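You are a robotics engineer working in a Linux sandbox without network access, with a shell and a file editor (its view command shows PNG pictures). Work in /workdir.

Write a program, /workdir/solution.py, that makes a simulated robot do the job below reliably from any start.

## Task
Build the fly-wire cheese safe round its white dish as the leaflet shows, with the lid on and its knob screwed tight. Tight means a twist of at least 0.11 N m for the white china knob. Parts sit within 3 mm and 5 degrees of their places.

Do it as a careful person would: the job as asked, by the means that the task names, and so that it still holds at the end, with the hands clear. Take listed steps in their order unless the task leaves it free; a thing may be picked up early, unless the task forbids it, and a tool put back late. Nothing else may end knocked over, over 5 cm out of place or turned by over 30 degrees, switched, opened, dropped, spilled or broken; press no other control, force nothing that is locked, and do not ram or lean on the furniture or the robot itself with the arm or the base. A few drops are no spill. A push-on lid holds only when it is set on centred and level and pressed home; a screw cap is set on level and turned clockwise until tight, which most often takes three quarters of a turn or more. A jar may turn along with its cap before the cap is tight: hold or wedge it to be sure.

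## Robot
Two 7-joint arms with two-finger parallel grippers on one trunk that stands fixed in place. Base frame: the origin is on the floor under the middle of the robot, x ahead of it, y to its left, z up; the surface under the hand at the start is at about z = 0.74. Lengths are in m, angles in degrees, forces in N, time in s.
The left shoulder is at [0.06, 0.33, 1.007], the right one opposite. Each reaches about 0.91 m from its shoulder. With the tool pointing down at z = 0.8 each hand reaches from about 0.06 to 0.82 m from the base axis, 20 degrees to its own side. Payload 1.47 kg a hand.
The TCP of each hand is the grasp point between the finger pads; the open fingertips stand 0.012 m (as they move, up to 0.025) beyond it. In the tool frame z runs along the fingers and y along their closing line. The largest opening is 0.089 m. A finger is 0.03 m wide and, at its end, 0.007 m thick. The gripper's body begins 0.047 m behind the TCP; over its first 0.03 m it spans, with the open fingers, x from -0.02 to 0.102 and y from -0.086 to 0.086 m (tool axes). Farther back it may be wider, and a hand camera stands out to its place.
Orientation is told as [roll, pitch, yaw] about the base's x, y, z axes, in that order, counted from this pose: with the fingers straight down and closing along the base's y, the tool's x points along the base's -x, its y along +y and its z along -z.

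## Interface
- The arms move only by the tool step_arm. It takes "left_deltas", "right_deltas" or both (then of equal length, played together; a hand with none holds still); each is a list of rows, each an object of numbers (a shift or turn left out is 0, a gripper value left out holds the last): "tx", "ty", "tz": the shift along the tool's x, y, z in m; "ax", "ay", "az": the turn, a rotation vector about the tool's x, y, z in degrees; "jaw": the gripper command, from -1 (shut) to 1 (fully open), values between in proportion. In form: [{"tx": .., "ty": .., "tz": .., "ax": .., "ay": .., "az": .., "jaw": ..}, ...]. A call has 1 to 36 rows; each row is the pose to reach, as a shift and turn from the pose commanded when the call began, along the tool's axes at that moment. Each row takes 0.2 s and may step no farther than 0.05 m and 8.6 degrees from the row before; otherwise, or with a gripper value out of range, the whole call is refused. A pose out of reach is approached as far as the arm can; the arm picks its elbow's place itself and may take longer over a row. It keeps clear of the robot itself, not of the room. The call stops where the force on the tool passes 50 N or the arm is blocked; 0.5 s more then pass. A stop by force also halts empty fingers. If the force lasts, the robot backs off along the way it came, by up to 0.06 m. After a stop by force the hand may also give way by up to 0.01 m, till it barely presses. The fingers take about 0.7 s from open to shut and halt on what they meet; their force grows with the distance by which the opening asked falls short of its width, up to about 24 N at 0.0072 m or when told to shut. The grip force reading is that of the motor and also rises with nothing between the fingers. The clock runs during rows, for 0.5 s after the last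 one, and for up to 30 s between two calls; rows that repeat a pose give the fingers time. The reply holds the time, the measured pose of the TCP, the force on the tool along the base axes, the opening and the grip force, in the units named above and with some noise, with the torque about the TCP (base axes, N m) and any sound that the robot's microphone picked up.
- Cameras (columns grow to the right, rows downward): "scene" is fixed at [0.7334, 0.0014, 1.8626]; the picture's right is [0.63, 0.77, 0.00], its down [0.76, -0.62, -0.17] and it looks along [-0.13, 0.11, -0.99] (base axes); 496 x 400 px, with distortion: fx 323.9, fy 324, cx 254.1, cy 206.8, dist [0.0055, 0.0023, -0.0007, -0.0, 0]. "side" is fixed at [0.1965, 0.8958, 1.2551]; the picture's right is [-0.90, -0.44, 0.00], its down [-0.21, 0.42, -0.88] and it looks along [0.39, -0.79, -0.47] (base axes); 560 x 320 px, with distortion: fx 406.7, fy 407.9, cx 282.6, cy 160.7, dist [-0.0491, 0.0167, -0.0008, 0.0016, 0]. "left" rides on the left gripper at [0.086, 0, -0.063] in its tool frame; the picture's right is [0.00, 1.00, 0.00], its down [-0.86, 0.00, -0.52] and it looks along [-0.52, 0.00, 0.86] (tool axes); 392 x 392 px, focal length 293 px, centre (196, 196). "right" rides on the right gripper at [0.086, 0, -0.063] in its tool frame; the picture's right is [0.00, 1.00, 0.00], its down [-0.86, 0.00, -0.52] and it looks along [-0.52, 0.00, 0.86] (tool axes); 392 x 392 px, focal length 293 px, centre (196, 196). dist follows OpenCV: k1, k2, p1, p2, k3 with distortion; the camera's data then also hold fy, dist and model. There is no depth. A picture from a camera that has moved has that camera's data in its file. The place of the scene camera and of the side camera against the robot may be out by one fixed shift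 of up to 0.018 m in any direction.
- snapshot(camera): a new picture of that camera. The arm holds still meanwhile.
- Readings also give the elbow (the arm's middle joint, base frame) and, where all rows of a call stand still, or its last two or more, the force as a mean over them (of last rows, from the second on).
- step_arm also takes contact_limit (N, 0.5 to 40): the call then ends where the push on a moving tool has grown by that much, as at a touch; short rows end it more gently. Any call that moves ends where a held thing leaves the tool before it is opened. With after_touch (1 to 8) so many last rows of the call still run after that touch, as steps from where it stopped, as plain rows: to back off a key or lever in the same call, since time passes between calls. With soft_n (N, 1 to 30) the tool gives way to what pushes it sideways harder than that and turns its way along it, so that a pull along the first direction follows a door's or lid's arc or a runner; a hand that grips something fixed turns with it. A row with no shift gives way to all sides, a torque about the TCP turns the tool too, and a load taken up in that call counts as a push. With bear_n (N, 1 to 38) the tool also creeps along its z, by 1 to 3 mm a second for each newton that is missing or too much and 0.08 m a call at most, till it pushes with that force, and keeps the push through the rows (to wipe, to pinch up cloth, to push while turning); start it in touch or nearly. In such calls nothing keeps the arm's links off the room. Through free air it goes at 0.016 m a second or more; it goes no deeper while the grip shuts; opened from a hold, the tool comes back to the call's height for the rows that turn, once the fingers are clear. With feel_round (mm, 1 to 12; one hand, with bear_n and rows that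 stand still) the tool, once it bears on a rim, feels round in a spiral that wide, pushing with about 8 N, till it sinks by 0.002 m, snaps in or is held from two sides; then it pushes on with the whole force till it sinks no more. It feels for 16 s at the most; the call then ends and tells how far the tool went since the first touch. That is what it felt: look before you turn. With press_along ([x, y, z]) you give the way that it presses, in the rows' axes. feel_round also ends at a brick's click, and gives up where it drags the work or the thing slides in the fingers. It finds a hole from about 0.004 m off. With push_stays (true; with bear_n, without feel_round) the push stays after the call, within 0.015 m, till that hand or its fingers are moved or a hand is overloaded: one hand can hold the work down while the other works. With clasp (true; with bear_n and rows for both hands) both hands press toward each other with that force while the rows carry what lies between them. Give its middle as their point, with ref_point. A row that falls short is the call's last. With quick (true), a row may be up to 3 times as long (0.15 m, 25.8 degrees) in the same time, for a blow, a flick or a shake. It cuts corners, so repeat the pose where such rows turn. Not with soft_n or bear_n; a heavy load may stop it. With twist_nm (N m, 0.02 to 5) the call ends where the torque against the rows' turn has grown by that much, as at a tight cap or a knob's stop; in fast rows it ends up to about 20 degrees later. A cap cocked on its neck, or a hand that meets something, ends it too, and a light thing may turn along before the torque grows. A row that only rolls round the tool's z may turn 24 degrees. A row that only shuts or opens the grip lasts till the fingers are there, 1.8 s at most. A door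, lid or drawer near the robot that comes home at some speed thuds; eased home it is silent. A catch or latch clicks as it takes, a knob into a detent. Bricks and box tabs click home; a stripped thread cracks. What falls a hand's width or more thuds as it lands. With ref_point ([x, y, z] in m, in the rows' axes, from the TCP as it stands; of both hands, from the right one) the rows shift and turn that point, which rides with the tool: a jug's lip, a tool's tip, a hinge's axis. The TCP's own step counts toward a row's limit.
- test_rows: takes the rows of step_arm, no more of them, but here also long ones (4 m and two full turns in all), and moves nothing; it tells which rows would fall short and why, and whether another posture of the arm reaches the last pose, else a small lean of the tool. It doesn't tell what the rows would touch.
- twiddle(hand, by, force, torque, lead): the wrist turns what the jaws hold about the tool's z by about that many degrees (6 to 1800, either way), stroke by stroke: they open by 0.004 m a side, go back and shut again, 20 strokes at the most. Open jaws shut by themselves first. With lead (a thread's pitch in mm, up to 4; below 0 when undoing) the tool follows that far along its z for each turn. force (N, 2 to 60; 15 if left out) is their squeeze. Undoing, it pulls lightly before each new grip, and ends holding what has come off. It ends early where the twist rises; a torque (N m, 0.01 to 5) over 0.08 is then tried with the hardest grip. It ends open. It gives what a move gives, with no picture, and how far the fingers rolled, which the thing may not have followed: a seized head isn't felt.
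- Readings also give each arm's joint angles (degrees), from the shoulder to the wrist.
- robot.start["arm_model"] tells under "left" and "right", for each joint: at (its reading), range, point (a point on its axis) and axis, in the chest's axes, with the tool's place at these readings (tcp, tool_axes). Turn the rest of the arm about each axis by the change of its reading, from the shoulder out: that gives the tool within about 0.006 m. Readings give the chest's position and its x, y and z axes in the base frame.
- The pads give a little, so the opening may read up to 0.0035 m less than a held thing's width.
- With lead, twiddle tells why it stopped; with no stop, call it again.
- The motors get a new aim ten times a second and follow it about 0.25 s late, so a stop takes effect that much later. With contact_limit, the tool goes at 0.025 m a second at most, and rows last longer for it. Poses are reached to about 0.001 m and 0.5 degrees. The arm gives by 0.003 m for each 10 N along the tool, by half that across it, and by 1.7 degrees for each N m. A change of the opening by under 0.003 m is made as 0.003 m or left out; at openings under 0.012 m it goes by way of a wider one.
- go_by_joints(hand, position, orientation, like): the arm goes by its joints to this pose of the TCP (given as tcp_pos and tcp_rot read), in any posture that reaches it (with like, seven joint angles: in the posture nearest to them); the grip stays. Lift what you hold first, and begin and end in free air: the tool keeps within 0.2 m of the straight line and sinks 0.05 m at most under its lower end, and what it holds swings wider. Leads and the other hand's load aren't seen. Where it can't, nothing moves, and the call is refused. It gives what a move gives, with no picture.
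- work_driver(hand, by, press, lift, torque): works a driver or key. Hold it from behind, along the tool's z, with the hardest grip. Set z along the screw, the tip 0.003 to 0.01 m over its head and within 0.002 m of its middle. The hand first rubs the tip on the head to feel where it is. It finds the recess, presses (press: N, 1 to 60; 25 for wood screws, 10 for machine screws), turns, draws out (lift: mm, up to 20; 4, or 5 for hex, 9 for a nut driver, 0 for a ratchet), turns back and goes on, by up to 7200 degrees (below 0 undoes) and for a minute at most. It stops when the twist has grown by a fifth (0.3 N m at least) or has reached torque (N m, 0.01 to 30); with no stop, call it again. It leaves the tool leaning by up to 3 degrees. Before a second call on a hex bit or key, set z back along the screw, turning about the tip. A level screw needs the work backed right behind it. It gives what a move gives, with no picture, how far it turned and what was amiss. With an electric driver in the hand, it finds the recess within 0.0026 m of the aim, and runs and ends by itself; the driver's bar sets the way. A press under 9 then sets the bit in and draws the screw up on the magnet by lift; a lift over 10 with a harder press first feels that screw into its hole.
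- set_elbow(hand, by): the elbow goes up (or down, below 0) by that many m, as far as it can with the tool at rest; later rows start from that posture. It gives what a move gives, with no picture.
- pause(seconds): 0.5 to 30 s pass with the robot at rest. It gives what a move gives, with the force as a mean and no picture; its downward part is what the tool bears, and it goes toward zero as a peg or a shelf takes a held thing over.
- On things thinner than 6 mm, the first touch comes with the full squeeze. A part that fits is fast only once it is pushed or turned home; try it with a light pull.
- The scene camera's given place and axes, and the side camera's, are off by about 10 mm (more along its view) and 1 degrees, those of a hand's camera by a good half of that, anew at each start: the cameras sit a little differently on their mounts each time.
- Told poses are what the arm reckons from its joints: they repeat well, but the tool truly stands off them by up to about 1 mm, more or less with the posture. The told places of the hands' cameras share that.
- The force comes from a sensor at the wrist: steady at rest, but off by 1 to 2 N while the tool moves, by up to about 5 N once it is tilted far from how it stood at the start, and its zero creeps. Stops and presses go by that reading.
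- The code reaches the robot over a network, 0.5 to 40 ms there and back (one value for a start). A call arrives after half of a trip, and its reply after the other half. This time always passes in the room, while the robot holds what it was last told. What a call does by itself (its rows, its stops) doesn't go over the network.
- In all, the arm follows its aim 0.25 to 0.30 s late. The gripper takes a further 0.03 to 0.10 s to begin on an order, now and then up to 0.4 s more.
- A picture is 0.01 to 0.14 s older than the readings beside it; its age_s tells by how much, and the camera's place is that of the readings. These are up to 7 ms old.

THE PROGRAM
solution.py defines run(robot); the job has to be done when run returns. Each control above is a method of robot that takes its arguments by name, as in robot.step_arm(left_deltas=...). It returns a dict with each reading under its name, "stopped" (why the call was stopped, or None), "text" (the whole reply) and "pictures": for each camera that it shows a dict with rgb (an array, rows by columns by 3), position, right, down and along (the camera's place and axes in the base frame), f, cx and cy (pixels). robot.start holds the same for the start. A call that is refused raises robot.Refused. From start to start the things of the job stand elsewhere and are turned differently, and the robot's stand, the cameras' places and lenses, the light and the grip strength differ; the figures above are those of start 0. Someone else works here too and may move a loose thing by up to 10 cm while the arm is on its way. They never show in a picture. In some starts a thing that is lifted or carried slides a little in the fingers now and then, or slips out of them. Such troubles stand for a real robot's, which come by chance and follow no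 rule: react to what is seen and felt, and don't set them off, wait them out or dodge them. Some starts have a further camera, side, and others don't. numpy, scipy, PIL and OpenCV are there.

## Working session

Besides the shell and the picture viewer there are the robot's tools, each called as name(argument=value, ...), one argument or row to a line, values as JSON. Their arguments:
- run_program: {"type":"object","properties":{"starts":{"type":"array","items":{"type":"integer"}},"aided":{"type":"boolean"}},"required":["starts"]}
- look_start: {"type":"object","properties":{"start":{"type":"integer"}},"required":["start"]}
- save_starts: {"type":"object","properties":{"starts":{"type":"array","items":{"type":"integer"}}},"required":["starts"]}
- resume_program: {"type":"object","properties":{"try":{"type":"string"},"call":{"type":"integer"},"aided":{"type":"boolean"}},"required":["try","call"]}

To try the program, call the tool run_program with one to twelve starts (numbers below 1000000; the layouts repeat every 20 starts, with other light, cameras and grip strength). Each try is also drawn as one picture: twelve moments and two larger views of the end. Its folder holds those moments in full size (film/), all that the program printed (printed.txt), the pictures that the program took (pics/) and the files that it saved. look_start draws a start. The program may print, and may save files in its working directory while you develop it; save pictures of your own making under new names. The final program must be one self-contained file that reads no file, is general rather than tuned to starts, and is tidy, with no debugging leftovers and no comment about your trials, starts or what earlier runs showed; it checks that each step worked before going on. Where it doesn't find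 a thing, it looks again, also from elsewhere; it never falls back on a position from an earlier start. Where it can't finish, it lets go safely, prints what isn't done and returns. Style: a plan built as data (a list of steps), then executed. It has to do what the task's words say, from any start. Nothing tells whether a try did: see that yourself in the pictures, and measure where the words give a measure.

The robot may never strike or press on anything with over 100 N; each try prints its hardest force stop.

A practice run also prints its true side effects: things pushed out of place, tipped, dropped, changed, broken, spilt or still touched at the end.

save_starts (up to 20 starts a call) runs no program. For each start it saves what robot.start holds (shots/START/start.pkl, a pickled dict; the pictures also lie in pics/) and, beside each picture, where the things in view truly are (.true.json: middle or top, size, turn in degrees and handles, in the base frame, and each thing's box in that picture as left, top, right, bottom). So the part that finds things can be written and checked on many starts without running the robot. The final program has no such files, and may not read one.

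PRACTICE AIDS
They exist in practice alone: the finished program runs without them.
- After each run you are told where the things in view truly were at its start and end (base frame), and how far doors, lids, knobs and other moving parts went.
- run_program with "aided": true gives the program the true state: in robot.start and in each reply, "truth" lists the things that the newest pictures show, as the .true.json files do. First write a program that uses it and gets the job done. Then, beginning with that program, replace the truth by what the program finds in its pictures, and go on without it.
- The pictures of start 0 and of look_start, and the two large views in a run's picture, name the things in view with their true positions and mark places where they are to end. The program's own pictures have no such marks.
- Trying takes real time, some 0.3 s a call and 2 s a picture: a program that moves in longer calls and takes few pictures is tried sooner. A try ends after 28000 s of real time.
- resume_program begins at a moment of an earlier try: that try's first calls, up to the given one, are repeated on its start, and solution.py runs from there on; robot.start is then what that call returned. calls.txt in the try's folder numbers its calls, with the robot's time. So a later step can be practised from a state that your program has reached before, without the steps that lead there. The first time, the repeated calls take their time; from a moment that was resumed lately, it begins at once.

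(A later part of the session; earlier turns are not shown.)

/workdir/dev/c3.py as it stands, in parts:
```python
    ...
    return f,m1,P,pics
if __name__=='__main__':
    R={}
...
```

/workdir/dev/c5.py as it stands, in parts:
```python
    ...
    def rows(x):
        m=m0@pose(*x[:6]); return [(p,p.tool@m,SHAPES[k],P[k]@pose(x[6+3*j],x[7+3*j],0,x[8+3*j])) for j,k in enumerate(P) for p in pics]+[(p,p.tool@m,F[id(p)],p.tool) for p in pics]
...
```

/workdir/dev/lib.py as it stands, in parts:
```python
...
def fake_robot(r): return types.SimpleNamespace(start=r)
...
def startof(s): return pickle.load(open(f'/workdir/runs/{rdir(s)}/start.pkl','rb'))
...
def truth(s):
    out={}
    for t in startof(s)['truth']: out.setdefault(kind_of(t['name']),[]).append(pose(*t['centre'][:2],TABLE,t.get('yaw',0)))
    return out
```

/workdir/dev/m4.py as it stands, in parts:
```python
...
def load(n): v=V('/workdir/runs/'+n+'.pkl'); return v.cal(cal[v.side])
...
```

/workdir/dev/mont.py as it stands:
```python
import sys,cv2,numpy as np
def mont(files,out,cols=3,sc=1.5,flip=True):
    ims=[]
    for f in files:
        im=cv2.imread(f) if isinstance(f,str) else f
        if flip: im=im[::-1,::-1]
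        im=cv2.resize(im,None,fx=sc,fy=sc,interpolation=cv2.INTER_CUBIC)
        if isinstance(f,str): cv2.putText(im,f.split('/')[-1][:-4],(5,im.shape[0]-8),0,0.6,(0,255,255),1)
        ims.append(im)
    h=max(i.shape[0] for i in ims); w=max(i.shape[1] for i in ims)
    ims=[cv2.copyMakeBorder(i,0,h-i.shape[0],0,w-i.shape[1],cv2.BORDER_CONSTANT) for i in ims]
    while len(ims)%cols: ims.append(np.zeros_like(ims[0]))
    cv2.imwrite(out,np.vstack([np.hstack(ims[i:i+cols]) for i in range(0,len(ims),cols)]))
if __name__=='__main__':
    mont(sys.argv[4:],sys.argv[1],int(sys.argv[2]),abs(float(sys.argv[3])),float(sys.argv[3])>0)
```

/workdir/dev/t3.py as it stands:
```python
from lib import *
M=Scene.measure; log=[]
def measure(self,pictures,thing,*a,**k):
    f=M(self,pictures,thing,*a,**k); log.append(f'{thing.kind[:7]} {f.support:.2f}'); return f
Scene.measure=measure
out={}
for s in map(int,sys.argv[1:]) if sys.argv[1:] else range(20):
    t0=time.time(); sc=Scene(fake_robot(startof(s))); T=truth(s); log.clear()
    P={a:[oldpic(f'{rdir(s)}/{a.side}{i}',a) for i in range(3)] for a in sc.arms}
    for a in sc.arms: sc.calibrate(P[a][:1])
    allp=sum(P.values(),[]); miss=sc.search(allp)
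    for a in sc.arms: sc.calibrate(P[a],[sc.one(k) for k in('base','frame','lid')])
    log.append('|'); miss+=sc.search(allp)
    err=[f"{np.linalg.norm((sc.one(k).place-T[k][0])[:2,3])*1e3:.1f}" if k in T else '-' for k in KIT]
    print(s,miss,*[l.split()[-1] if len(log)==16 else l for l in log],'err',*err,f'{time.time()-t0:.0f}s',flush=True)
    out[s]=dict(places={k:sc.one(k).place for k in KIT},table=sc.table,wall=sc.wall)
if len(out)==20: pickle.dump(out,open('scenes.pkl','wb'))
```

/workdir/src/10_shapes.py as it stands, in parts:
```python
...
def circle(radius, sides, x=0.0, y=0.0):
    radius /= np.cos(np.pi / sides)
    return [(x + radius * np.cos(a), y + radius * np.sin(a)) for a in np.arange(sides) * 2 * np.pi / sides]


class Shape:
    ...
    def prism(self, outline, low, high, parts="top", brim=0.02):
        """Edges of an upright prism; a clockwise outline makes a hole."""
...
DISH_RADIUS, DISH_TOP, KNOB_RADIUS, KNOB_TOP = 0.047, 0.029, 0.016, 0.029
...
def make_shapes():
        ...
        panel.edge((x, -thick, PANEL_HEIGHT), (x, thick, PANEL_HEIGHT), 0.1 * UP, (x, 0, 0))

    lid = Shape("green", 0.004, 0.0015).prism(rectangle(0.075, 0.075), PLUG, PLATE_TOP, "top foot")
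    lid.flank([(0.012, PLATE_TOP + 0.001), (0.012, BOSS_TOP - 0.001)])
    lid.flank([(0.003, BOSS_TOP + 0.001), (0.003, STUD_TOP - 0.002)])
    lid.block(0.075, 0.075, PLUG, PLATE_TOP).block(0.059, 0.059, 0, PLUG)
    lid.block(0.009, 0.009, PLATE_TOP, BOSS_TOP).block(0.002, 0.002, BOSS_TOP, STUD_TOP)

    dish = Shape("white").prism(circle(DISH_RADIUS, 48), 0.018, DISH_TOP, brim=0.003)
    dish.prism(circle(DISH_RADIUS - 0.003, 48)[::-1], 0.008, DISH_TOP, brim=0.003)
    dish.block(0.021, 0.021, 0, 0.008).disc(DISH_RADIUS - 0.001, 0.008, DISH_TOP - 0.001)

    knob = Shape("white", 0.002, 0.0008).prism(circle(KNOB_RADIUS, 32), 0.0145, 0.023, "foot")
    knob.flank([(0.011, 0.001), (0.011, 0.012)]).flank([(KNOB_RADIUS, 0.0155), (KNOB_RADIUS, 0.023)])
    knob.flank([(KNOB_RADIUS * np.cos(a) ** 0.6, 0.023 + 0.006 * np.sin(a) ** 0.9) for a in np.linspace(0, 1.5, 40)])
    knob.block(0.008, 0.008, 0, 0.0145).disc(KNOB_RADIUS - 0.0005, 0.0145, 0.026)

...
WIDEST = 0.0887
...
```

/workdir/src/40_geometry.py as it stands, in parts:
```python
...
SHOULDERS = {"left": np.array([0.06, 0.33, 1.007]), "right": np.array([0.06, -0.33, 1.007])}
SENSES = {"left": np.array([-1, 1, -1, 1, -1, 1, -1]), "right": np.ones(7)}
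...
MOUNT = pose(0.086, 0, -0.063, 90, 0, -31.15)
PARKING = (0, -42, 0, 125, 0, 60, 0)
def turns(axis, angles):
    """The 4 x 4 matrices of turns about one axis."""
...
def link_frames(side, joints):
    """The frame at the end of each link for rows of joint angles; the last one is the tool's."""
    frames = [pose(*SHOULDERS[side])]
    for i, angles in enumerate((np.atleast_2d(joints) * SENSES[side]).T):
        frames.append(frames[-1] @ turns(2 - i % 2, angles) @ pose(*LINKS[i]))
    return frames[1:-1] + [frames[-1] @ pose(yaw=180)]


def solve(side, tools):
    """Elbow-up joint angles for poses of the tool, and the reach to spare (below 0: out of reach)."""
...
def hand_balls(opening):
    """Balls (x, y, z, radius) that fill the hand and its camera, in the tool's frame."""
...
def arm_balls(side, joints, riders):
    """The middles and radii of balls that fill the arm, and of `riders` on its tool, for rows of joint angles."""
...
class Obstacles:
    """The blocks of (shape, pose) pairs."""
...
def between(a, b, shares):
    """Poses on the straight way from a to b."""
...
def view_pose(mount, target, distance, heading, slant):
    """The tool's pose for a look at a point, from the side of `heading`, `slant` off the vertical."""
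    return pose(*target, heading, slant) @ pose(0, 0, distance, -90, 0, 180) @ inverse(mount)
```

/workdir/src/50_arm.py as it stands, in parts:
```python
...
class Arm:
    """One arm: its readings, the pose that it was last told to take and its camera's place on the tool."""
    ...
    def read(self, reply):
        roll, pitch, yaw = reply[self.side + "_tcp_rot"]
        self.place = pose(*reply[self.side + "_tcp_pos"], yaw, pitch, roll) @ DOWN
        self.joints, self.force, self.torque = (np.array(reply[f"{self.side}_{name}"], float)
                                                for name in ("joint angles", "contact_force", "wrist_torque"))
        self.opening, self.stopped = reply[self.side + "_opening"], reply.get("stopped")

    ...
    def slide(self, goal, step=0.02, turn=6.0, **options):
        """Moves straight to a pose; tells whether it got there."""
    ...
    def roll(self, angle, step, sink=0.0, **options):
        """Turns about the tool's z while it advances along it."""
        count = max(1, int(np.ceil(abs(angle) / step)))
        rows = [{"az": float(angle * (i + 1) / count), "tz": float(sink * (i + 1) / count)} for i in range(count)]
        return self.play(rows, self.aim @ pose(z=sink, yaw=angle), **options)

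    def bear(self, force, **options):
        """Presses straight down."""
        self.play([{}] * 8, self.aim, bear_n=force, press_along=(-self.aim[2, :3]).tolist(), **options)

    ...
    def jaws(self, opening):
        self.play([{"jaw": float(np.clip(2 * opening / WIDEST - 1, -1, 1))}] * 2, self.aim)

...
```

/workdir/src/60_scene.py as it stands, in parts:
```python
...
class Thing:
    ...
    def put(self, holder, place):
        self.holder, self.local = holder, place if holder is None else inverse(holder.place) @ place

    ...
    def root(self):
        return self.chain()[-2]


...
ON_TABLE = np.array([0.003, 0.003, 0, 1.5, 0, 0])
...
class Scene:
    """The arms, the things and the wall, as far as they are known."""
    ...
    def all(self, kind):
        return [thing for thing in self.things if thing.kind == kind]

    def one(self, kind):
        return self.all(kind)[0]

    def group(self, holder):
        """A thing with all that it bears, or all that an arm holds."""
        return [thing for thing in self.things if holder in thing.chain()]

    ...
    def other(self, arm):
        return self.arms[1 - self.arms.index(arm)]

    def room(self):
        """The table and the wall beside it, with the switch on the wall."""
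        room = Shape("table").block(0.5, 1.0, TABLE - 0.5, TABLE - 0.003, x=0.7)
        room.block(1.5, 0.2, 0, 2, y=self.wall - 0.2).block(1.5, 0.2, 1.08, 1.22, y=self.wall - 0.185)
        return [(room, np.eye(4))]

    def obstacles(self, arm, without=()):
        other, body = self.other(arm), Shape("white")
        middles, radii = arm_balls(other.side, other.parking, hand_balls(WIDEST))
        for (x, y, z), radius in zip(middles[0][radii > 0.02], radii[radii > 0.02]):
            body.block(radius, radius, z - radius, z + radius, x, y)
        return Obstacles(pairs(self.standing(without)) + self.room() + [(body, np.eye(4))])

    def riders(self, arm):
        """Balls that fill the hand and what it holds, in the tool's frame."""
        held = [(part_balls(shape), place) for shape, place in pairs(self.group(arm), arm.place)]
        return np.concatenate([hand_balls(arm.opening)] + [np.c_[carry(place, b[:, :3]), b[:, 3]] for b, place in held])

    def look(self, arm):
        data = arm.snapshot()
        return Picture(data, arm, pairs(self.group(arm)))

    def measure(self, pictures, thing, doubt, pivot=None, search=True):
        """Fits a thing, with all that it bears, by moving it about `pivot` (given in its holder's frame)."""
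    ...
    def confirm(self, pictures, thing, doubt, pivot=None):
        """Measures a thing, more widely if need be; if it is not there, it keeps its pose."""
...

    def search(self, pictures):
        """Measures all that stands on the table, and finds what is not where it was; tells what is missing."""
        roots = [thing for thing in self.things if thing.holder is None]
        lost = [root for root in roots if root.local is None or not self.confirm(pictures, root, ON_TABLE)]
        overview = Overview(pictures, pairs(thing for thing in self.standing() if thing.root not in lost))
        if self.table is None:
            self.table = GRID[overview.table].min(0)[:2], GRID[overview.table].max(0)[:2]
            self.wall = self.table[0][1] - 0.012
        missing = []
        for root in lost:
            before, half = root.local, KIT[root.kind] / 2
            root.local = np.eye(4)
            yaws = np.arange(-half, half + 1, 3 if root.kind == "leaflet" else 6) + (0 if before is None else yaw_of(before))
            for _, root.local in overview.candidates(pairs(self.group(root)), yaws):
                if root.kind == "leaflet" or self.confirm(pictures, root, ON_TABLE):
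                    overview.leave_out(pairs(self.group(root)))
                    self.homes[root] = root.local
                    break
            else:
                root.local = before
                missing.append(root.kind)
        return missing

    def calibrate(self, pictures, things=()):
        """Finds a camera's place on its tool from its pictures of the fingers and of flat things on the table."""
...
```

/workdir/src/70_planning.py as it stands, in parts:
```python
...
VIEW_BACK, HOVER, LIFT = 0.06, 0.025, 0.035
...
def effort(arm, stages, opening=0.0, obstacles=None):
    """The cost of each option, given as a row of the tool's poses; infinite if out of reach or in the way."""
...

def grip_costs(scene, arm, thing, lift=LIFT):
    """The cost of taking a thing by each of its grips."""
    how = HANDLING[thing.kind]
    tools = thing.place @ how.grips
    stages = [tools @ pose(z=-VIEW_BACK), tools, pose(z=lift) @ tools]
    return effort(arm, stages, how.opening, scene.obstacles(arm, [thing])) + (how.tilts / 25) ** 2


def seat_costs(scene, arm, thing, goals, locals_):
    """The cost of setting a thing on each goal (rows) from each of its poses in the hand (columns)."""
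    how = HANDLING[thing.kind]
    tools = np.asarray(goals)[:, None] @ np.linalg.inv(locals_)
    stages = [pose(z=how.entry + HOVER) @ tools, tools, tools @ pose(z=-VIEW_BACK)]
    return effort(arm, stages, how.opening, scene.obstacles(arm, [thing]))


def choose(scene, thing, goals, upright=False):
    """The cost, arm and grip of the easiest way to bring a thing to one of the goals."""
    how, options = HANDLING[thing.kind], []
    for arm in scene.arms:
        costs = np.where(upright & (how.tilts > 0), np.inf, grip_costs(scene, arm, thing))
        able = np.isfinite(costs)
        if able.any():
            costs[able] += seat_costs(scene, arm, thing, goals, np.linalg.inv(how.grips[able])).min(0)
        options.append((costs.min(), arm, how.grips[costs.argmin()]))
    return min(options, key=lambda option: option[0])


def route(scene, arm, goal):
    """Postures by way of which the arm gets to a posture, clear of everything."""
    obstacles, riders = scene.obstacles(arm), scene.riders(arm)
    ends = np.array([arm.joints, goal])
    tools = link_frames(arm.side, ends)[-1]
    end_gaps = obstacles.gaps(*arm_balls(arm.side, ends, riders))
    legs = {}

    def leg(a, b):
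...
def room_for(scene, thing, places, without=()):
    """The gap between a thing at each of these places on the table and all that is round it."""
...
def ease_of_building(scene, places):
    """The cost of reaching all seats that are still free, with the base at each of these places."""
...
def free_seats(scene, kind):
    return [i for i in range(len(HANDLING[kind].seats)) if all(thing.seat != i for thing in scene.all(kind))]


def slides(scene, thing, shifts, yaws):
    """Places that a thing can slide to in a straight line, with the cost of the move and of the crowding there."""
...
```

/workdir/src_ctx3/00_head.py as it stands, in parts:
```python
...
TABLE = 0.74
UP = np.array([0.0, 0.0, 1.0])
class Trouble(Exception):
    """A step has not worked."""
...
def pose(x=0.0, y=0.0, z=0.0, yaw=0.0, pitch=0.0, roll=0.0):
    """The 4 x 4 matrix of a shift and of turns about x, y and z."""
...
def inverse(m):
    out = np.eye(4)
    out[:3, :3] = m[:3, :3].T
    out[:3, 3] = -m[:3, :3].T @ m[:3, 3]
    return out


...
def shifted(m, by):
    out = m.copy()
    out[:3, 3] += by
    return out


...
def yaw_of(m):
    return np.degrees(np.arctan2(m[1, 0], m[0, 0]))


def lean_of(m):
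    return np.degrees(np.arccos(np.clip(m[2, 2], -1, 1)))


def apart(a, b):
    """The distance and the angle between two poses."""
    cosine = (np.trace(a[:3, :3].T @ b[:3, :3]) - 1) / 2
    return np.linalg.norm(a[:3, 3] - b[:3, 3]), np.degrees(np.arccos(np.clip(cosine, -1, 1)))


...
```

```bash
cd /workdir/dev && sed -i 's/if k in T else/if k in T and sc.one(k).local is not None else/' t3.py && python3 t3.py 0 1 2 3
```

```text
0 ['panel_rack', 'dish', 'dish'] base 0.57 frame 0.72 lid 0.60 panel_r 0.46 panel_r 0.46 panel_r 0.38 panel_r 0.43 panel_r 0.29 panel_r 0.44 post_ra 0.57 dish 0.00 dish 0.00 dish 0.00 dish 0.00 dish 0.00 dish 0.00 knob 0.70 | base 0.99 frame 1.00 lid 0.93 post_ra 0.85 leaflet 0.00 leaflet 0.00 knob 0.99 panel_r 0.94 dish 0.00 dish 0.00 dish 0.00 dish 0.00 dish 0.00 dish 0.00 err 0.8 0.2 0.8 0.2 0.5 - - 0.9 9sTraceback (most recent call last):
  File "/workdir/dev/t3.py", line 12, in <module>
    for a in sc.arms: sc.calibrate(P[a],[sc.one(k) for k in('base','frame','lid')])
                      ~~~~~~~~~~~~^^^^^^^^^^^^^^^^^^^^^^^^^^^^^^^^^^^^^^^^^^^^^^^^^
  File "/workdir/src/60_scene.py", line 144, in calibrate
    fit = Fit(layout, doubt, pairs(self.standing(things)))
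  File "/workdir/src/20_vision.py", line 74, in __init__
    self.scan(width)
    ~~~~~~~~~^^^^^^^
  File "/workdir/src/20_vision.py", line 98, in scan
    lines = [line for line in self.lines() if len(line[1])]
                              ~~~~~~~~~~^^
  File "/workdir/src/20_vision.py", line 80, in lines
    rows = self.layout(self.x)
  File "/workdir/src/60_scene.py", line 141, in layout
    moved = [(t.shape, t.place @ pose(dx, dy, 0, yaw)) for t, (dx, dy, yaw) in zip(things, x[6:].reshape(-1, 3))]
                       ~~~~~~~~^~~~~~~~~~~~~~~~~~~~~~
ValueError: matmul: Input operand 0 does not have enough dimensions (has 0, gufunc core with signature (n?,k),(k,m?)->(n?,m?) requires 1)
```

```bash
cd /workdir && python3 - <<'PY'
p='src/60_scene.py'; s=open(p).read()
s=s.replace('''    def search(self, pictures):
        """Measures all that stands on the table, and finds what is not where it was; tells what is missing."""''','''    def search(self, pictures, roughly=False):
        """Measures all that stands on the table, and finds what is not where it was; tells what is missing."""''')
s=s.replace('if root.kind == "leaflet" or self.confirm','if roughly or root.kind == "leaflet" or self.confirm')
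open(p,'w').write(s)
p='src/10_shapes.py'; s=open(p).read()
s=s.replace('prism(circle(DISH_RADIUS, 48), 0.018, DISH_TOP, brim=0.003)','prism(circle(DISH_RADIUS, 48), 0.008, DISH_TOP)')
open(p,'w').write(s)
PY
cd dev && sed -i 's/miss=sc.search(allp)/miss=sc.search(allp,True)/; s/len(log)==16/len(log)==10/' t3.py && python3 t3.py
```

```text
0 [] | 0.99 1.00 0.93 0.95 0.85 0.00 0.00 1.00 0.97 err 0.8 0.2 0.8 0.2 0.5 - 0.4 1.0 7s
1 [] | 1.00 1.00 0.84 0.93 0.85 0.00 0.00 0.99 0.99 err 0.7 0.8 1.3 0.7 0.0 - 0.7 0.3 7s
2 [] | 1.00 1.00 0.85 0.88 0.85 0.00 0.00 1.00 1.00 err 0.3 0.6 0.8 0.5 1.0 - 0.2 0.5 7s
3 [] | 0.99 0.99 0.88 0.84 0.77 0.00 0.00 0.99 0.93 err 0.2 0.3 0.8 0.4 0.2 - 1.1 1.4 7s
4 [] | 0.99 1.00 0.88 0.93 0.83 0.00 0.00 0.99 0.96 err 0.7 0.4 1.1 0.7 0.6 - 0.2 0.6 7s
5 [] | 0.80 0.91 0.77 0.63 0.79 0.00 0.00 1.00 0.97 err 0.6 0.3 1.3 - 1.3 - 2.4 1.1 6s
6 [] | 0.99 1.00 0.83 0.83 0.80 0.00 0.00 1.00 1.00 err 0.2 1.1 1.6 0.5 0.1 - 1.1 1.1 6s
7 [] | 0.99 1.00 0.81 0.93 0.80 0.00 0.00 1.00 1.00 err 0.7 0.5 1.0 - 0.4 - 1.2 1.2 6s
8 [] | 0.95 1.00 0.91 0.94 0.74 0.00 0.00 1.00 0.94 err 0.6 0.8 1.8 - 0.6 - 0.8 1.3 6s
9 [] | 0.99 0.98 0.88 0.80 0.79 0.00 0.00 0.96 1.00 err 0.4 0.7 1.3 1.2 0.9 - 0.8 1.2 6s
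10 [] | 0.99 1.00 0.92 0.91 0.86 0.00 0.00 1.00 1.00 err 0.1 0.7 1.5 0.6 0.4 - 0.5 0.7 6s
11 [] | 0.96 0.92 0.86 0.86 0.87 0.00 0.00 0.99 0.89 err 0.4 0.2 1.1 0.4 0.6 - 1.1 0.3 6s
12 [] | 0.99 0.97 0.92 0.86 0.86 0.00 0.00 0.97 1.00 err 0.8 0.7 1.6 0.6 0.8 - 0.9 0.4 5s
13 [] | 0.78 0.98 0.82 0.85 0.72 0.00 0.00 0.96 1.00 err 1.6 0.8 0.8 0.8 0.6 - 1.6 2.7 5s
14 [] | 0.96 0.86 0.86 0.96 0.85 0.00 0.00 1.00 0.86 err 1.1 0.1 0.1 1.8 0.6 - 1.6 0.6 5s
15 [] | 0.95 0.97 0.91 0.93 0.88 0.00 0.00 0.99 1.00 err 0.6 0.3 1.1 - 1.0 - 2.1 1.0 5s
16 [] | 0.98 1.00 0.92 0.88 0.88 0.00 0.00 1.00 0.96 err 0.4 0.6 0.5 1.6 0.8 - 2.4 0.5 6s
17 [] | 0.97 0.99 0.92 0.91 0.84 0.00 0.00 0.99 0.98 err 0.1 0.2 0.9 0.2 0.5 - 1.3 0.4 5s
18 [] | 0.99 1.00 0.86 0.93 0.88 0.00 0.00 1.00 0.98 err 0.8 0.1 0.9 0.6 0.8 - 0.2 0.8 6s
19 [] | 0.99 1.00 0.83 0.92 0.84 0.00 0.00 1.00 0.98 err 0.5 0.7 1.4 0.7 1.1 - 0.9 0.7 6s
```

```bash
cd /workdir/dev && python3 - <<'PY'
s=open('t3.py').read()
s=s.replace("    log.append('|'); miss+=sc.search(allp)","    sc.search(allp); log.clear()\n    for a in sc.arms: sc.calibrate(P[a],[sc.one(k) for k in('base','frame','lid')])\n    log.append('|'); miss+=sc.search(allp); J=pickle.load(open('joint.pkl','rb')); print([f'{apart(a.mount,J[s,a.side])[0]*1e3:.1f} {apart(a.mount,J[s,a.side])[1]:.2f}' for a in sc.arms],end=' ')")
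open('t4.py','w').write(s)
PY
python3 t4.py 5 13 14 11 16 0
```

```text
['0.2 0.07', '0.1 0.13'] 5 [] | 0.80 0.91 0.77 0.63 0.79 0.00 0.00 1.00 0.97 err 0.6 0.3 1.3 - 1.3 - 2.4 1.1 9s
['0.1 0.04', '0.5 0.04'] 13 [] | 0.77 0.98 0.82 0.85 0.72 0.00 0.00 0.96 1.00 err 1.6 0.8 0.8 0.8 0.6 - 1.6 2.7 9s
['0.1 0.07', '0.0 0.04'] 14 [] | 0.96 0.86 0.86 0.95 0.86 0.00 0.00 1.00 0.85 err 1.1 0.1 0.1 1.8 0.6 - 1.6 0.6 9s
['0.7 0.08', '0.1 0.10'] 11 [] | 0.96 0.92 0.86 0.86 0.87 0.00 0.00 0.99 0.90 err 0.4 0.2 1.1 0.5 0.6 - 1.1 0.3 9s
['0.3 0.07', '0.0 0.03'] 16 [] | 0.98 1.00 0.91 0.89 0.88 0.00 0.00 1.00 0.96 err 0.4 0.6 0.6 1.6 0.8 - 2.4 0.5 9s
['0.1 0.06', '0.0 0.01'] 0 [] | 0.99 1.00 0.93 0.94 0.85 0.00 0.00 1.00 0.99 err 0.8 0.2 0.8 0.2 0.5 - 0.4 0.9 9s
```

```bash
cd /workdir && python3 - <<'PY'
p='src/60_scene.py'; s=open(p).read()
s=s.replace('''    def search(self, pictures, roughly=False):''','''    def stands(self, pictures, thing):
        """Measures a thing on the table in the pictures of the nearer arm, or else in those of the other."""
        arms = sorted(self.arms, key=lambda arm: np.linalg.norm(SHOULDERS[arm.side] - thing.place[:3, 3]))
        return any(self.confirm([p for p in pictures if p.arm is arm], thing, ON_TABLE) for arm in arms)

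    def search(self, pictures, roughly=False):''')
s=s.replace('not self.confirm(pictures, root, ON_TABLE)]','not self.stands(pictures, root)]').replace('or self.confirm(pictures, root, ON_TABLE):','or self.stands(pictures, root):')
open(p,'w').write(s)
PY
cat > src/80_skills.py <<'EOF'
# ---------------------------------------------------------------------------------------- skills

def drive(scene, arm, joints):
    """Takes an arm to a posture by a clear way, and minds what it holds."""
    if np.abs(arm.joints - joints).max() > 1:
        for posture in route(scene, arm, joints):
            arm.swing(posture)
            check_hold(scene, arm)


def park(scene, arm):
    drive(scene, arm, arm.parking)


def travel(scene, arm, tool):
    """Takes an arm to a pose of its tool, with the other arm out of the way."""
    joints, spare = solve(arm.side, tool)
    if spare[0] < 0:
        raise Trouble(f"a place is out of the {arm.side} arm's reach")
    park(scene, scene.other(arm))
    if apart(arm.place, tool)[0] < 0.012 and np.abs(arm.joints - joints[0]).max() < 15:
        arm.slide(tool)
    else:
        drive(scene, arm, joints[0])


def held(scene, arm):
    return next((thing for thing in scene.things if thing.holder is arm), None)


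def check_hold(scene, arm):
    thing = held(scene, arm)
    if thing and arm.opening < HANDLING[thing.kind].width - 0.004:
        thing.put(None, pose(*thing.place[:2, 3], TABLE, yaw_of(thing.place)))
        raise Trouble(f"the {thing.kind} has slipped out of the fingers")


def survey_pictures(scene, arm, shift=(0.0, 0.0)):
    out, pictures = np.sign(SHOULDERS[arm.side][1]), []
    if not held(scene, arm):
        arm.jaws(WIDEST)
    for x, y, heading, slant in ((0.6, 0.28, 0, -5), (0.55, 0.05, -90, 0), (0.55, 0.27, 90, 0)):
        travel(scene, arm, view_pose(MOUNT, (x + shift[0], (y + shift[1]) * out, TABLE), 0.55, heading * out, slant))
        pictures.append(scene.look(arm))
    return pictures


def survey(scene):
    """Looks over the table with both hands, again from elsewhere if need be, till all things are found."""
    pictures = []
    for shift in ((0.0, 0.0), (-0.06, 0.05), (0.04, -0.05)):
        views = [survey_pictures(scene, arm, shift) for arm in scene.arms]
        pictures += sum(views, [])
        if scene.table is None:
            for own in views:
                scene.calibrate(own[:1])
            scene.search(pictures, roughly=True)
            for own in views:
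                scene.calibrate(own, [scene.one(kind) for kind in ("base", "frame", "lid")])
            turn_parking_outward(scene)
        missing = scene.search(pictures)
        if not missing:
            return
    raise Trouble("not found: " + ", ".join(missing))


def turn_parking_outward(scene):
    """Has each arm wait as far to its own side as the wall lets it."""
    for arm in scene.arms:
        postures = np.array([(heading, *PARKING[1:]) for heading in range(-30, 1, 5)], float)
        gaps = Obstacles(scene.room()).gaps(*arm_balls(arm.side, postures, hand_balls(WIDEST)))
        arm.parking = postures[np.argmax(np.minimum(gaps, 0.05))]


def observe(scene, arm, thing):
    """Looks at a thing and measures it with all that it stands together with."""
    picture = scene.look(arm)
    if not scene.confirm([picture], thing.root, ON_TABLE):
        raise Trouble(f"the {thing.root.kind} is not where it was")
    return picture


def find_grooves(scene, picture, post):
    """Turns a post's pose by the quarter turn that best explains the picture."""
    start, scores = post.local, []
    for yaw in QUARTERS:
        post.local = start @ pose(yaw=yaw)
        scores.append(scene.measure([picture], post, [0.0005, 0.0005, 0, 1, 0, 0], search=False).support)
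    post.local = start @ pose(yaw=QUARTERS[np.argmax(scores)])


def take(scene, thing, chooser):
    """Grips a thing as `chooser` proposes, once a close look has shown it to be where it is expected."""
    how = HANDLING[thing.kind]
    for _ in range(5):
        cost, arm, grip = chooser()
        if not np.isfinite(cost):
            raise Trouble(f"no grip was found for the {thing.kind}")
        expected = thing.place
        arm.jaws(how.opening)
        travel(scene, arm, expected @ grip @ pose(z=-VIEW_BACK))
        picture = observe(scene, arm, thing)
        if thing.kind == "post":
            find_grooves(scene, picture, thing)
        if np.less(apart(expected, thing.place), (0.005, 4)).all():
            break
    else:
        raise Trouble(f"the {thing.kind} keeps showing elsewhere")
    tool = thing.place @ grip
    arm.slide(tool @ pose(z=-0.04))
    if arm.slide(tool, 0.004, contact_limit=8):
        arm.jaws(0)
        if abs(arm.opening - how.width) < 0.003:
            return arm, grip
        arm.jaws(how.opening)
    arm.slide(tool @ pose(z=-VIEW_BACK))
    raise Trouble(f"the {thing.kind} was not gripped")


def pick_up(scene, thing, goals, upright=False):
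    arm, grip = take(scene, thing, lambda: choose(scene, thing, goals(), upright))
    thing.holder, thing.local, thing.seat = arm, inverse(grip), None
    arm.slide(shifted(arm.aim, LIFT * UP), 0.006)
    check_hold(scene, arm)


def let_go(arm, thing, holder, place):
    arm.jaws(HANDLING[thing.kind].opening)
    thing.put(holder, place)
    arm.slide(arm.aim @ pose(z=-VIEW_BACK), 0.01)


def measure_in_hand(scene, picture, thing):
    how = HANDLING[thing.kind]
    if not scene.confirm([picture], thing, how.slack, pose(z=how.depth)):
        raise Trouble(f"the {thing.kind} is not seen as it should lie in the fingers")


def lower(arm, thing, goal, entry):
    """Lowers a held thing till it rests; tells how far above the goal that is."""
    for height, step, limit in ((entry - 0.01, 0.002, 3), (-0.004, 0.004, 5)):
        for _ in range(3):
            above = thing.place[2, 3] - goal[2, 3]
            if height < -0.004 or arm.slide(shifted(arm.aim, (height - above) * UP), step, contact_limit=limit):
                break
            now = thing.place[2, 3] - goal[2, 3]
            if now < 0.002 or above - now < 0.0007:
                return now
    return thing.place[2, 3] - goal[2, 3]


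def insert(scene, thing, holder, seat):
    """Brings a held thing over its seat, lines it up by sight and lowers it home; tells its pose on the holder."""
    arm, how = thing.holder, HANDLING[thing.kind]
    costs = seat_costs(scene, arm, thing, holder.place @ seat @ how.turns, thing.local[None])[:, 0]
    if not np.isfinite(costs.min()):
        raise Trouble(f"the {thing.kind}'s seat is out of reach")
    local = seat @ how.turns[costs.argmin()]

    def over(height):
        return shifted(holder.place @ local, height * UP) @ inverse(thing.local)

    travel(scene, arm, over(how.entry + HOVER))
    for _ in range(4):
        for height in (HOVER, 0.004):
            arm.slide(over(how.entry + height), 0.01)
            check_hold(scene, arm)
            picture = observe(scene, arm, holder)
            measure_in_hand(scene, picture, thing)
        arm.slide(over(how.entry + 0.003))
        above = lower(arm, thing, holder.place @ local, how.entry)
        if above > 0.003 and thing.kind in ("post", "frame"):
            arm.bear(8, feel_round=3)
            above = thing.place[2, 3] - (holder.place @ local)[2, 3]
        if above < 0.003:
            return local
        arm.slide(shifted(arm.aim, (how.entry + HOVER - above) * UP), 0.006)
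    raise Trouble(f"the {thing.kind} does not go into its seat")


def check_seated(scene, arm, thing):
    """Measures a part that has just been let go; it has to lie at its seat."""
    picture, local = observe(scene, arm, thing), thing.local
    seen = scene.confirm([picture], thing, [0.001, 0.001, 0.0015, 1, 1, 1])
    found, thing.local = thing.local, local
    if not seen or not np.less(apart(found, local), (0.003, 4)).all():
        raise Trouble(f"the {thing.kind} does not lie as it should")
    if thing.kind in ("frame", "lid"):
        thing.local = pose(*found[:2, 3], local[2, 3], yaw_of(found))


def set_down(scene, thing, place):
    arm = thing.holder
    travel(scene, arm, shifted(place, HOVER * UP) @ inverse(thing.local))
    lower(arm, thing, place, 0.0)
    let_go(arm, thing, None, place)


def shove(scene, handle, place):
    """Slides what `handle` stands in, or is, to another place on the table."""
    root = handle.root
    arm, _ = take(scene, handle, lambda: shove_grip(scene, handle, place))
    offset = inverse(root.place) @ arm.aim
    if handle is root:
        arm.slide(shifted(arm.aim, 0.003 * UP), 0.002)
    arm.slide(shifted(place, 0.003 * UP * (handle is root)) @ offset, 0.006, 2.0, contact_limit=20)
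    root.local = pose(*(arm.place @ inverse(offset))[:2, 3], TABLE, yaw_of(arm.place @ inverse(offset)))
    if handle is root:
        arm.slide(shifted(arm.aim, -0.003 * UP), 0.002)
    let_go(arm, handle, handle.holder, handle.place)
    observe(scene, arm, root)


def shove_grip(scene, handle, place):
    return choose(scene, handle, [place @ inverse(handle.root.place) @ handle.place], upright=True, sliding=True)
EOF
cat > src/90_plan.py <<'EOF'
# ----------------------------------------------------------------------------------------- steps

def bring_base_near(scene):
    """Slides the empty base to where its seats are easy to reach, if that is worth it."""
    base = scene.one("base")
    places, costs = slides(scene, base, np.arange(-9, 10) * 0.02, (0, -15, 15, -30, 30))
    costs += ease_of_building(scene, places)
    for place in places[np.argsort(costs)[:10]]:
        if apart(place, base.place) < (0.001, 1):
            return
        if np.isfinite(shove_grip(scene, base, place)[0]):
            return shove(scene, base, place)


def bring_panels_near(scene):
    """Draws the panel rack a little nearer if its farthest panel is hard to reach."""
    rack = scene.one("panel_rack")
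    panels = nearest_first([panel for panel in scene.all("panel") if panel.holder is rack])
    if not panels or min(grip_costs(scene, arm, panels[-1]).min() for arm in scene.arms) < 2.5:
        return
    places, costs = slides(scene, rack, np.arange(-8, 9) * 0.005, (0,))
    near = np.linalg.norm((places - scene.homes[rack])[:, :3, 3], axis=1) < 0.043
    tools = (places @ panels[-1].local)[:, None] @ HANDLING["panel"].grips
    stages = [tools @ pose(z=-VIEW_BACK), pose(z=LIFT + 0.01) @ tools]
    costs += 3 * np.min([effort(arm, stages) + (HANDLING["panel"].tilts / 25) ** 2 for arm in scene.arms], (0, 2))
    place = places[near][costs[near].argmin()]
    if apart(place, rack.place)[0] > 0.004:
        shove(scene, panels[0], place)


def nearest_first(things):
    return sorted(things, key=lambda thing: np.linalg.norm(np.array(list(SHOULDERS.values())) - thing.place[:3, 3], axis=1).min())


def fetch(scene, thing, goals, upright):
    """Picks a thing up for its goals; if no grip serves at both ends, it is first set down nearer."""
    if not np.isfinite(choose(scene, thing, goals(), upright)[0]) and thing.holder is None:
        spots = np.array([pose(x, y, TABLE, yaw_of(thing.place)) for x in np.arange(0.35, 0.7, 0.025)
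                          for y in np.arange(-0.4, 0.41, 0.025)])
        costs = np.linalg.norm((spots - thing.place)[:, :3, 3], axis=1) / 0.2 + spots[:, 0, 3] / 0.2
        costs += np.maximum(0.07 - room_for(scene, thing, spots), 0) / 0.01
        start = thing.local
        for spot in spots[np.argsort(costs)[:40]]:
            thing.local = spot
            onward, thing.local = choose(scene, thing, goals(), upright)[0], start
            turned = spot @ HANDLING[thing.kind].turns
            if np.isfinite(onward) and np.isfinite(choose(scene, thing, turned)[0]):
                pick_up(scene, thing, lambda: turned)
                set_down(scene, thing, turned[seat_costs(scene, thing.holder, thing, turned, thing.local[None]).argmin()])
                break
    pick_up(scene, thing, goals, upright)


def fit_part(scene, kind):
    """Puts the next part of a kind into the farthest of its free seats."""
    how = HANDLING[kind]
    holder = scene.one(how.holder)
    loose = nearest_first([thing for thing in scene.all(kind) if thing.seat is None])
    thing = next((thing for thing in loose if isinstance(thing.holder, Arm)), loose[0])
    shoulder = min(SHOULDERS.values(), key=lambda shoulder: np.linalg.norm(shoulder - thing.place[:3, 3]))
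    seat = max(free_seats(scene, kind), key=lambda i: np.linalg.norm((holder.place @ how.seats[i])[:3, 3] - shoulder))
    if not isinstance(thing.holder, Arm):
        fetch(scene, thing, lambda: holder.place @ how.seats[seat] @ how.turns, upright=kind == "knob")
    arm = thing.holder
    local = insert(scene, thing, holder, how.seats[seat])
    if kind == "knob":
        start_thread(arm)
    let_go(arm, thing, holder, holder.place @ local)
    thing.seat = seat
    check_seated(scene, arm, thing)


def start_thread(arm):
    arm.roll(90, 15, bear_n=3, twist_nm=0.1)


def screw_knob(scene):
    """Turns the knob down its stud, stroke by stroke, and then tight."""
    knob, how = scene.one("knob"), HANDLING["knob"]
    upright = how.tilts == 0
    options = []
    for arm in scene.arms:
        costs = grip_costs(scene, arm, knob)[upright]
        options.append((np.median(costs), arm))
    arm = min(options, key=lambda option: option[0])[1]
    sense = SENSES[arm.side][6]

    def first_grip():
        grip = how.grips[upright][0]
        grip = grip @ pose(yaw=-130 - sense * solve(arm.side, knob.place @ grip)[0][0, 6])
        return 0.0, arm, grip

    _, grip = take(scene, knob, first_grip)
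    for _ in range(12):
        before = arm.joints[6]
        free = arm.roll(260, 10, 0.0007, twist_nm=0.06)
        knob.local = shifted(knob.local, -0.001 * abs(arm.joints[6] - before) / 360 * UP)
        if not free and sense * arm.joints[6] < 110:
            break
        arm.jaws(0.042)
        arm.roll(-130 - sense * arm.joints[6], 22)
        arm.slide(knob.place @ grip)
        arm.jaws(0)
    for _ in range(20):
        arm.play([{"az": 1.0}] + [{"az": 2.0}] * 3, arm.aim @ pose(yaw=2))
        if arm.torque[2] > 0.2:
            break
    twist = arm.torque[2]
    let_go(arm, knob, knob.holder, knob.place)
    if twist < 0.2:
        raise Trouble("the knob has not come tight")
    check_seated(scene, arm, knob)


def clear_hands(scene):
    for arm in scene.arms:
        park(scene, arm)


PLAN = [
    ("find the parts", survey),
    ("set the base within reach", bring_base_near),
    ("put the dish into the recess", fit_part, "dish"),
    *[(f"stand post {number} in the base", fit_part, "post") for number in range(1, 5)],
    ("bring the panels within reach", bring_panels_near),
    *[(f"slide panel {number} into the grooves", fit_part, "panel") for number in range(1, 5)],
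    ("set the top frame on the pegs", fit_part, "frame"),
    ("put the lid on", fit_part, "lid"),
    ("set the knob on its stud", fit_part, "knob"),
    ("screw the knob tight", screw_knob),
    ("take the hands clear", clear_hands),
]


def run(robot):
    scene = Scene(robot)
    for number, (title, action, *arguments) in enumerate(PLAN):
        for attempt in range(3):
            try:
                if attempt and action is not survey:
                    survey(scene)
                action(scene, *arguments)
                break
            except (Trouble, robot.Refused) as trouble:
                print(f"{title}: {trouble}")
        else:
            print("Not done: " + "; ".join(step[0] for step in PLAN[number:]))
            return
    print("The cheese safe is built and its knob is tight.")
EOF
python3 - <<'PY'
p='/workdir/src/70_planning.py'; s=open(p).read()
a=s.index('def choose('); b=s.index('def route(')
s=s[:a]+'''def choose(scene, thing, goals, upright=False, sliding=False):
    """The cost, arm and grip of the easiest way to bring a thing to one of the goals."""
    how, options = HANDLING[thing.kind], []
    for arm in scene.arms:
        costs = np.where(upright & (how.tilts > 0), np.inf, grip_costs(scene, arm, thing))
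        able = np.isfinite(costs)
        if able.any() and sliding:
            tools = [place @ how.grips[able] for place in between(thing.place, goals[0], (0, 0.5, 1))]
            costs[able] += effort(arm, tools, how.opening, scene.obstacles(arm, scene.group(thing.root)))
        elif able.any():
            costs[able] += seat_costs(scene, arm, thing, goals, np.linalg.inv(how.grips[able])).min(0)
        options.append((costs.min(), arm, how.grips[costs.argmin()]))
    return min(options, key=lambda option: option[0])


'''+s[b:]
s=s.replace('def grip_costs(scene, arm, thing, lift=LIFT):','def grip_costs(scene, arm, thing):').replace('pose(z=lift) @ tools','pose(z=LIFT) @ tools')
open(p,'w').write(s)
PY
cat > dev/mock.py <<'EOF'
"""Kinematic mock: the planner on the surveyed layouts, with perfect sight."""
from lib import *
import lib
SC=pickle.load(open('scenes.pkl','rb'))
class Refused(Exception): pass
def setq(a,q): a.joints=np.array(q,float); a.place=a.aim=link_frames(a.side,a.joints)[-1][0]
def play(a,rows,goal,**o):
    if 'jaw' in rows[0]:
        w=(rows[0]['jaw']+1)/2*WIDEST; a.opening=w if w>0 else CUR['width']; return True
    if len(rows)>1 and set(rows[0])=={'az','tz'}:
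        a.joints=a.joints+np.eye(7)[6]*SENSES[a.side][6]*rows[-1]['az']; a.place=a.aim=goal; CUR['turn']+=rows[-1]['az']>200; return CUR['turn']<9 or bool(a.joints.__setitem__(6,0))
    a.torque=np.array([0,0,.3])
    q,sp=solve(a.side,goal)
    if sp[0]<0: LOG.append(f'UNREACH{sp[0]:.3f}')
    if np.abs(q[0]-a.joints).max()>60 and CUR['turn']==0: LOG.append('JUMP')
    a.joints=q[0]; a.place=a.aim=goal; return True
def swing(a,q):
    sc=CUR['scene']; g=sc.obstacles(a).gaps(*arm_balls(a.side,np.linspace(a.joints,q,30),sc.riders(a)))
    CUR['gap']=min(CUR['gap'],g.min()); CUR['n']+=1; setq(a,q)
Arm.play=play; Arm.swing=swing
lib.observe=lambda *a:None; lib.measure_in_hand=lambda *a:None; lib.check_seated=lambda *a:None; lib.survey=lambda *a:None
def grooves(scene,pic,post):
    T=min(CUR['T']['post'],key=lambda p:np.linalg.norm((p-post.place)[:2,3])); k=round((yaw_of(T)-yaw_of(post.place))/90); post.local=post.local@pose(yaw=90*k)
lib.find_grooves=grooves
_take=lib.take
def take(scene,thing,chooser):
    CUR['width']=HANDLING[thing.kind].width; last=[]
    def ch(): last[:]=chooser(); return last
    arm,grip=_take(scene,thing,ch); t=180-lean_of(grip)
    LOG.append(f"{thing.kind[:2]}{arm.side[0].upper()}{last[0]:.1f}"+(f"/{t:.0f}" if t>1 and thing.kind!='dish' else '')); return arm,grip
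lib.take=take
_sh=lib.shove
def shove(scene,h,place):
    d=(place-h.root.place)[:2,3]*100; LOG.append(f"[{d[0]:.0f},{d[1]:.0f},{(yaw_of(place)-yaw_of(h.root.place)+180)%360-180:.0f}]"); _sh(scene,h,place)
lib.shove=shove
def lower(arm,thing,goal,entry):
    arm.slide(shifted(arm.aim,(goal[2,3]-thing.place[2,3])*UP)); return 0
lib.lower=lower
LOG=[];CUR={}
def go(s,change=None):
    r=fake_robot(startof(s)); r.Refused=Refused; sc=Scene(r); LOG.clear(); CUR.update(scene=sc,gap=1,n=0,T=truth(s),turn=0); t0=time.time()
    for k,p in SC[s]['places'].items(): sc.one(k).local=p; sc.homes[sc.one(k)]=p
    sc.table,sc.wall=SC[s]['table'],SC[s]['wall']; turn_parking_outward(sc)
    for a in sc.arms: setq(a,a.parking)
    if change: change(sc)
    for title,action,*args in PLAN[1:]:
        try: action(sc,*args)
        except Trouble as e: LOG.append(f'FAIL {title}: {e}'); break
    print(s,f"park{sc.arms[1].parking[0]:.0f}",*LOG,f"gap {CUR['gap']*1e3:.0f} n{CUR['n']} {time.time()-t0:.0f}s",flush=True); return sc
if __name__=='__main__':
    for s in map(int,sys.argv[1:]) if sys.argv[1:] else range(20): go(s)
EOF
cd dev && python3 t3.py | cut -c1-100 | sed -n '6p;14p;15p' && python3 mock.py
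```

```text
5 [] | base 0.99 frame 1.00 lid 0.86 panel_r 0.87 post_ra 0.87 leaflet 0.00 leaflet 0.00 leaflet 0.0
13 [] | base 0.97 frame 1.00 lid 0.84 panel_r 0.88 post_ra 0.75 leaflet 0.00 leaflet 0.00 leaflet 0.
14 [] | base 0.99 frame 1.00 lid 0.86 panel_r 0.97 post_ra 0.90 leaflet 0.00 leaflet 0.00 leaflet 0.
0 park-5 diL1.9 poL0.2 poL0.0 poL0.0 poL0.0 paL1.6 paL0.5 paL0.7 paL0.9/15 frR1.6 liR0.6/20 knR0.5 knL0.0 gap 15 n53 8s
1 park-10 [-10,-2,0] baL0.0 diL1.9 poL0.6/20 poL0.0 poL0.0 poL0.0 paL0.9/15 paL0.9/15 paL0.5 paL0.3 frR1.7 liR0.6/20 knR0.5 knL0.0 gap 15 n55 8s
2 park-20 diL1.9 poR0.0 poR0.0 poL0.0 poL0.0 paL0.8 paL0.5 paL0.5 paL0.0 frL1.6 liR0.0 knR1.0 knL0.0 gap 15 n56 7s
3 park-20 diL1.9 poL0.6 poL0.0 poL0.0 poL0.0 [-4,2,0] paL0.5 paL0.6 paL0.5 paL0.5 paL0.4/15 frR1.6 liR0.0 knR0.6 knL0.0 gap 15 n54 9s
4 park-30 diL1.9 poR0.4 poR0.0 poL0.3 poR0.0 paR0.5 paL0.5 paL0.5 paL0.0 frR2.2 liR0.0 knR0.5 knL0.0 gap 15 n52 8s
5 park-20 diL1.9 poL0.4 poL0.0 poL0.0 poL0.0 [-4,1,0] paL0.5 paL0.5 paL0.5 paL0.5 FAIL slide panel 4 into the grooves: no grip was found for the panel gap 15 n34 6s
6 park-20 diL1.9 poL0.6/20 poL0.0 poL0.0 poL0.0 paL1.1/15 paL0.9/15 paL0.5 paL0.0 frR1.6 liR0.2 knR0.5 knL0.0 gap 15 n53 8s
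7 park-20 [-12,-8,0] baL0.0 diL1.9 poR0.1 poR0.0 poR0.2 poL0.0 paR0.9/15 paL2.2/30 paL0.5 paL0.3 frR1.6 liR0.6/20 knR0.5 knR0.0 gap 15 n55 7s
8 park-30 diL1.9 poL0.8/20 poL0.0 poL0.0 poL0.0 paL1.3/15 paL0.9/15 paL1.0/15 paL0.4/15 frR1.6 liR0.0 knR3.1/20 knR0.7 UNREACH-1.000 JUMP knL0.0 gap 15 n58 8s
9 park-30 [-12,2,0] baR0.0 diL1.9 poL0.6/20 poL0.0 poL0.0 poL0.0 [-4,2,0] paL0.5 paL0.9/15 paL0.9/15 paL0.5 paL0.0 frR1.6 liR0.0 knR0.5 knL0.0 gap 15 n57 9s
10 park-20 diL1.9 poL0.6/20 poL0.0 poL0.0 poL0.0 [-3,2,0] paL0.5 paL0.9/15 paL0.9/15 paL0.5 paL0.4/15 frR1.7 liR0.0 knR2.5/20 knR0.8 knL0.0 gap 15 n57 9s
11 park-10 [-2,0,15] baL0.0 diL1.9 poL0.8/20 poL0.0 poL0.0 poL0.0 [-4,-1,0] paL0.5 paL1.1/15 paL0.9/15 paL1.0 FAIL slide panel 4 into the grooves: no grip was found for the panel gap 15 n37 6s
12 park-30 diL1.9 FAIL stand post 1 in the base: no grip was found for the post gap 25 n3 1s
13 park-20 [-12,-4,0] baL0.0 diL1.9 poR0.6/20 poL0.2 poL0.0 poL0.0 [-4,-1,0] paL0.5 paL2.1/15 paL0.9/15 paL0.9/15 paL2.3/30 frR1.6 liR0.0 knR0.7 knR0.0 gap 15 n57 9s
14 park-5 diL1.9 poL0.6/20 poL0.0 poL0.0 poL0.0 [-4,0,0] paL0.5 paL0.9/15 paL0.5 paL0.5 paL0.6/15 frL1.6 liR0.1 knR0.5 knL0.0 gap 15 n55 9s
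15 park-5 [-12,-2,0] baL0.0 diL1.9 poL0.6/20 poL0.0 poL0.0 poL0.0 [-4,-2,0] paL0.5 paL0.9/15 paL0.9/15 paL0.6 paL3.1/30 frL1.6 liR0.0 knR0.9 knL0.0 gap 15 n55 8s
16 park-20 [-4,0,0] baL0.0 diL1.9 poR0.6/20 poL0.0 poL0.0 poL0.0 [-3,3,0] paL0.5 paL1.2/15 paL0.9/15 paL0.5 paL0.9/15 frR1.6 liR0.6/20 knR0.6 JUMP knL0.0 gap 15 n61 9s
17 park-30 [-18,0,0] baR0.1 diL1.9 poR0.6/20 poL0.0 poR0.0 poL0.0 paR0.9/15 paL1.1/15 paL0.5 paL0.8/15 frR1.6 liR0.6/20 knR0.5 knR0.0 gap 15 n56 7s
18 park-10 [-6,0,15] baL0.0 diL1.9 poL0.6/20 poL0.0 poL0.0 poL0.0 [-4,1,0] paL0.5 paL0.9/15 paL0.9/15 paL0.5 paL0.4/15 frR1.6 liR0.6/20 knR2.4/20 knR0.7 UNREACH-1.000 JUMP knL0.0 gap 15 n59 10s
19 park-5 diL1.9 poL0.3 poL0.2 poL0.2 poR0.0 paL0.5 paL0.5 paL0.5 paL1.4/15 frL1.6 liL0.0 knR2.4/20 knR0.5 knL0.0 gap 15 n54 8s
```

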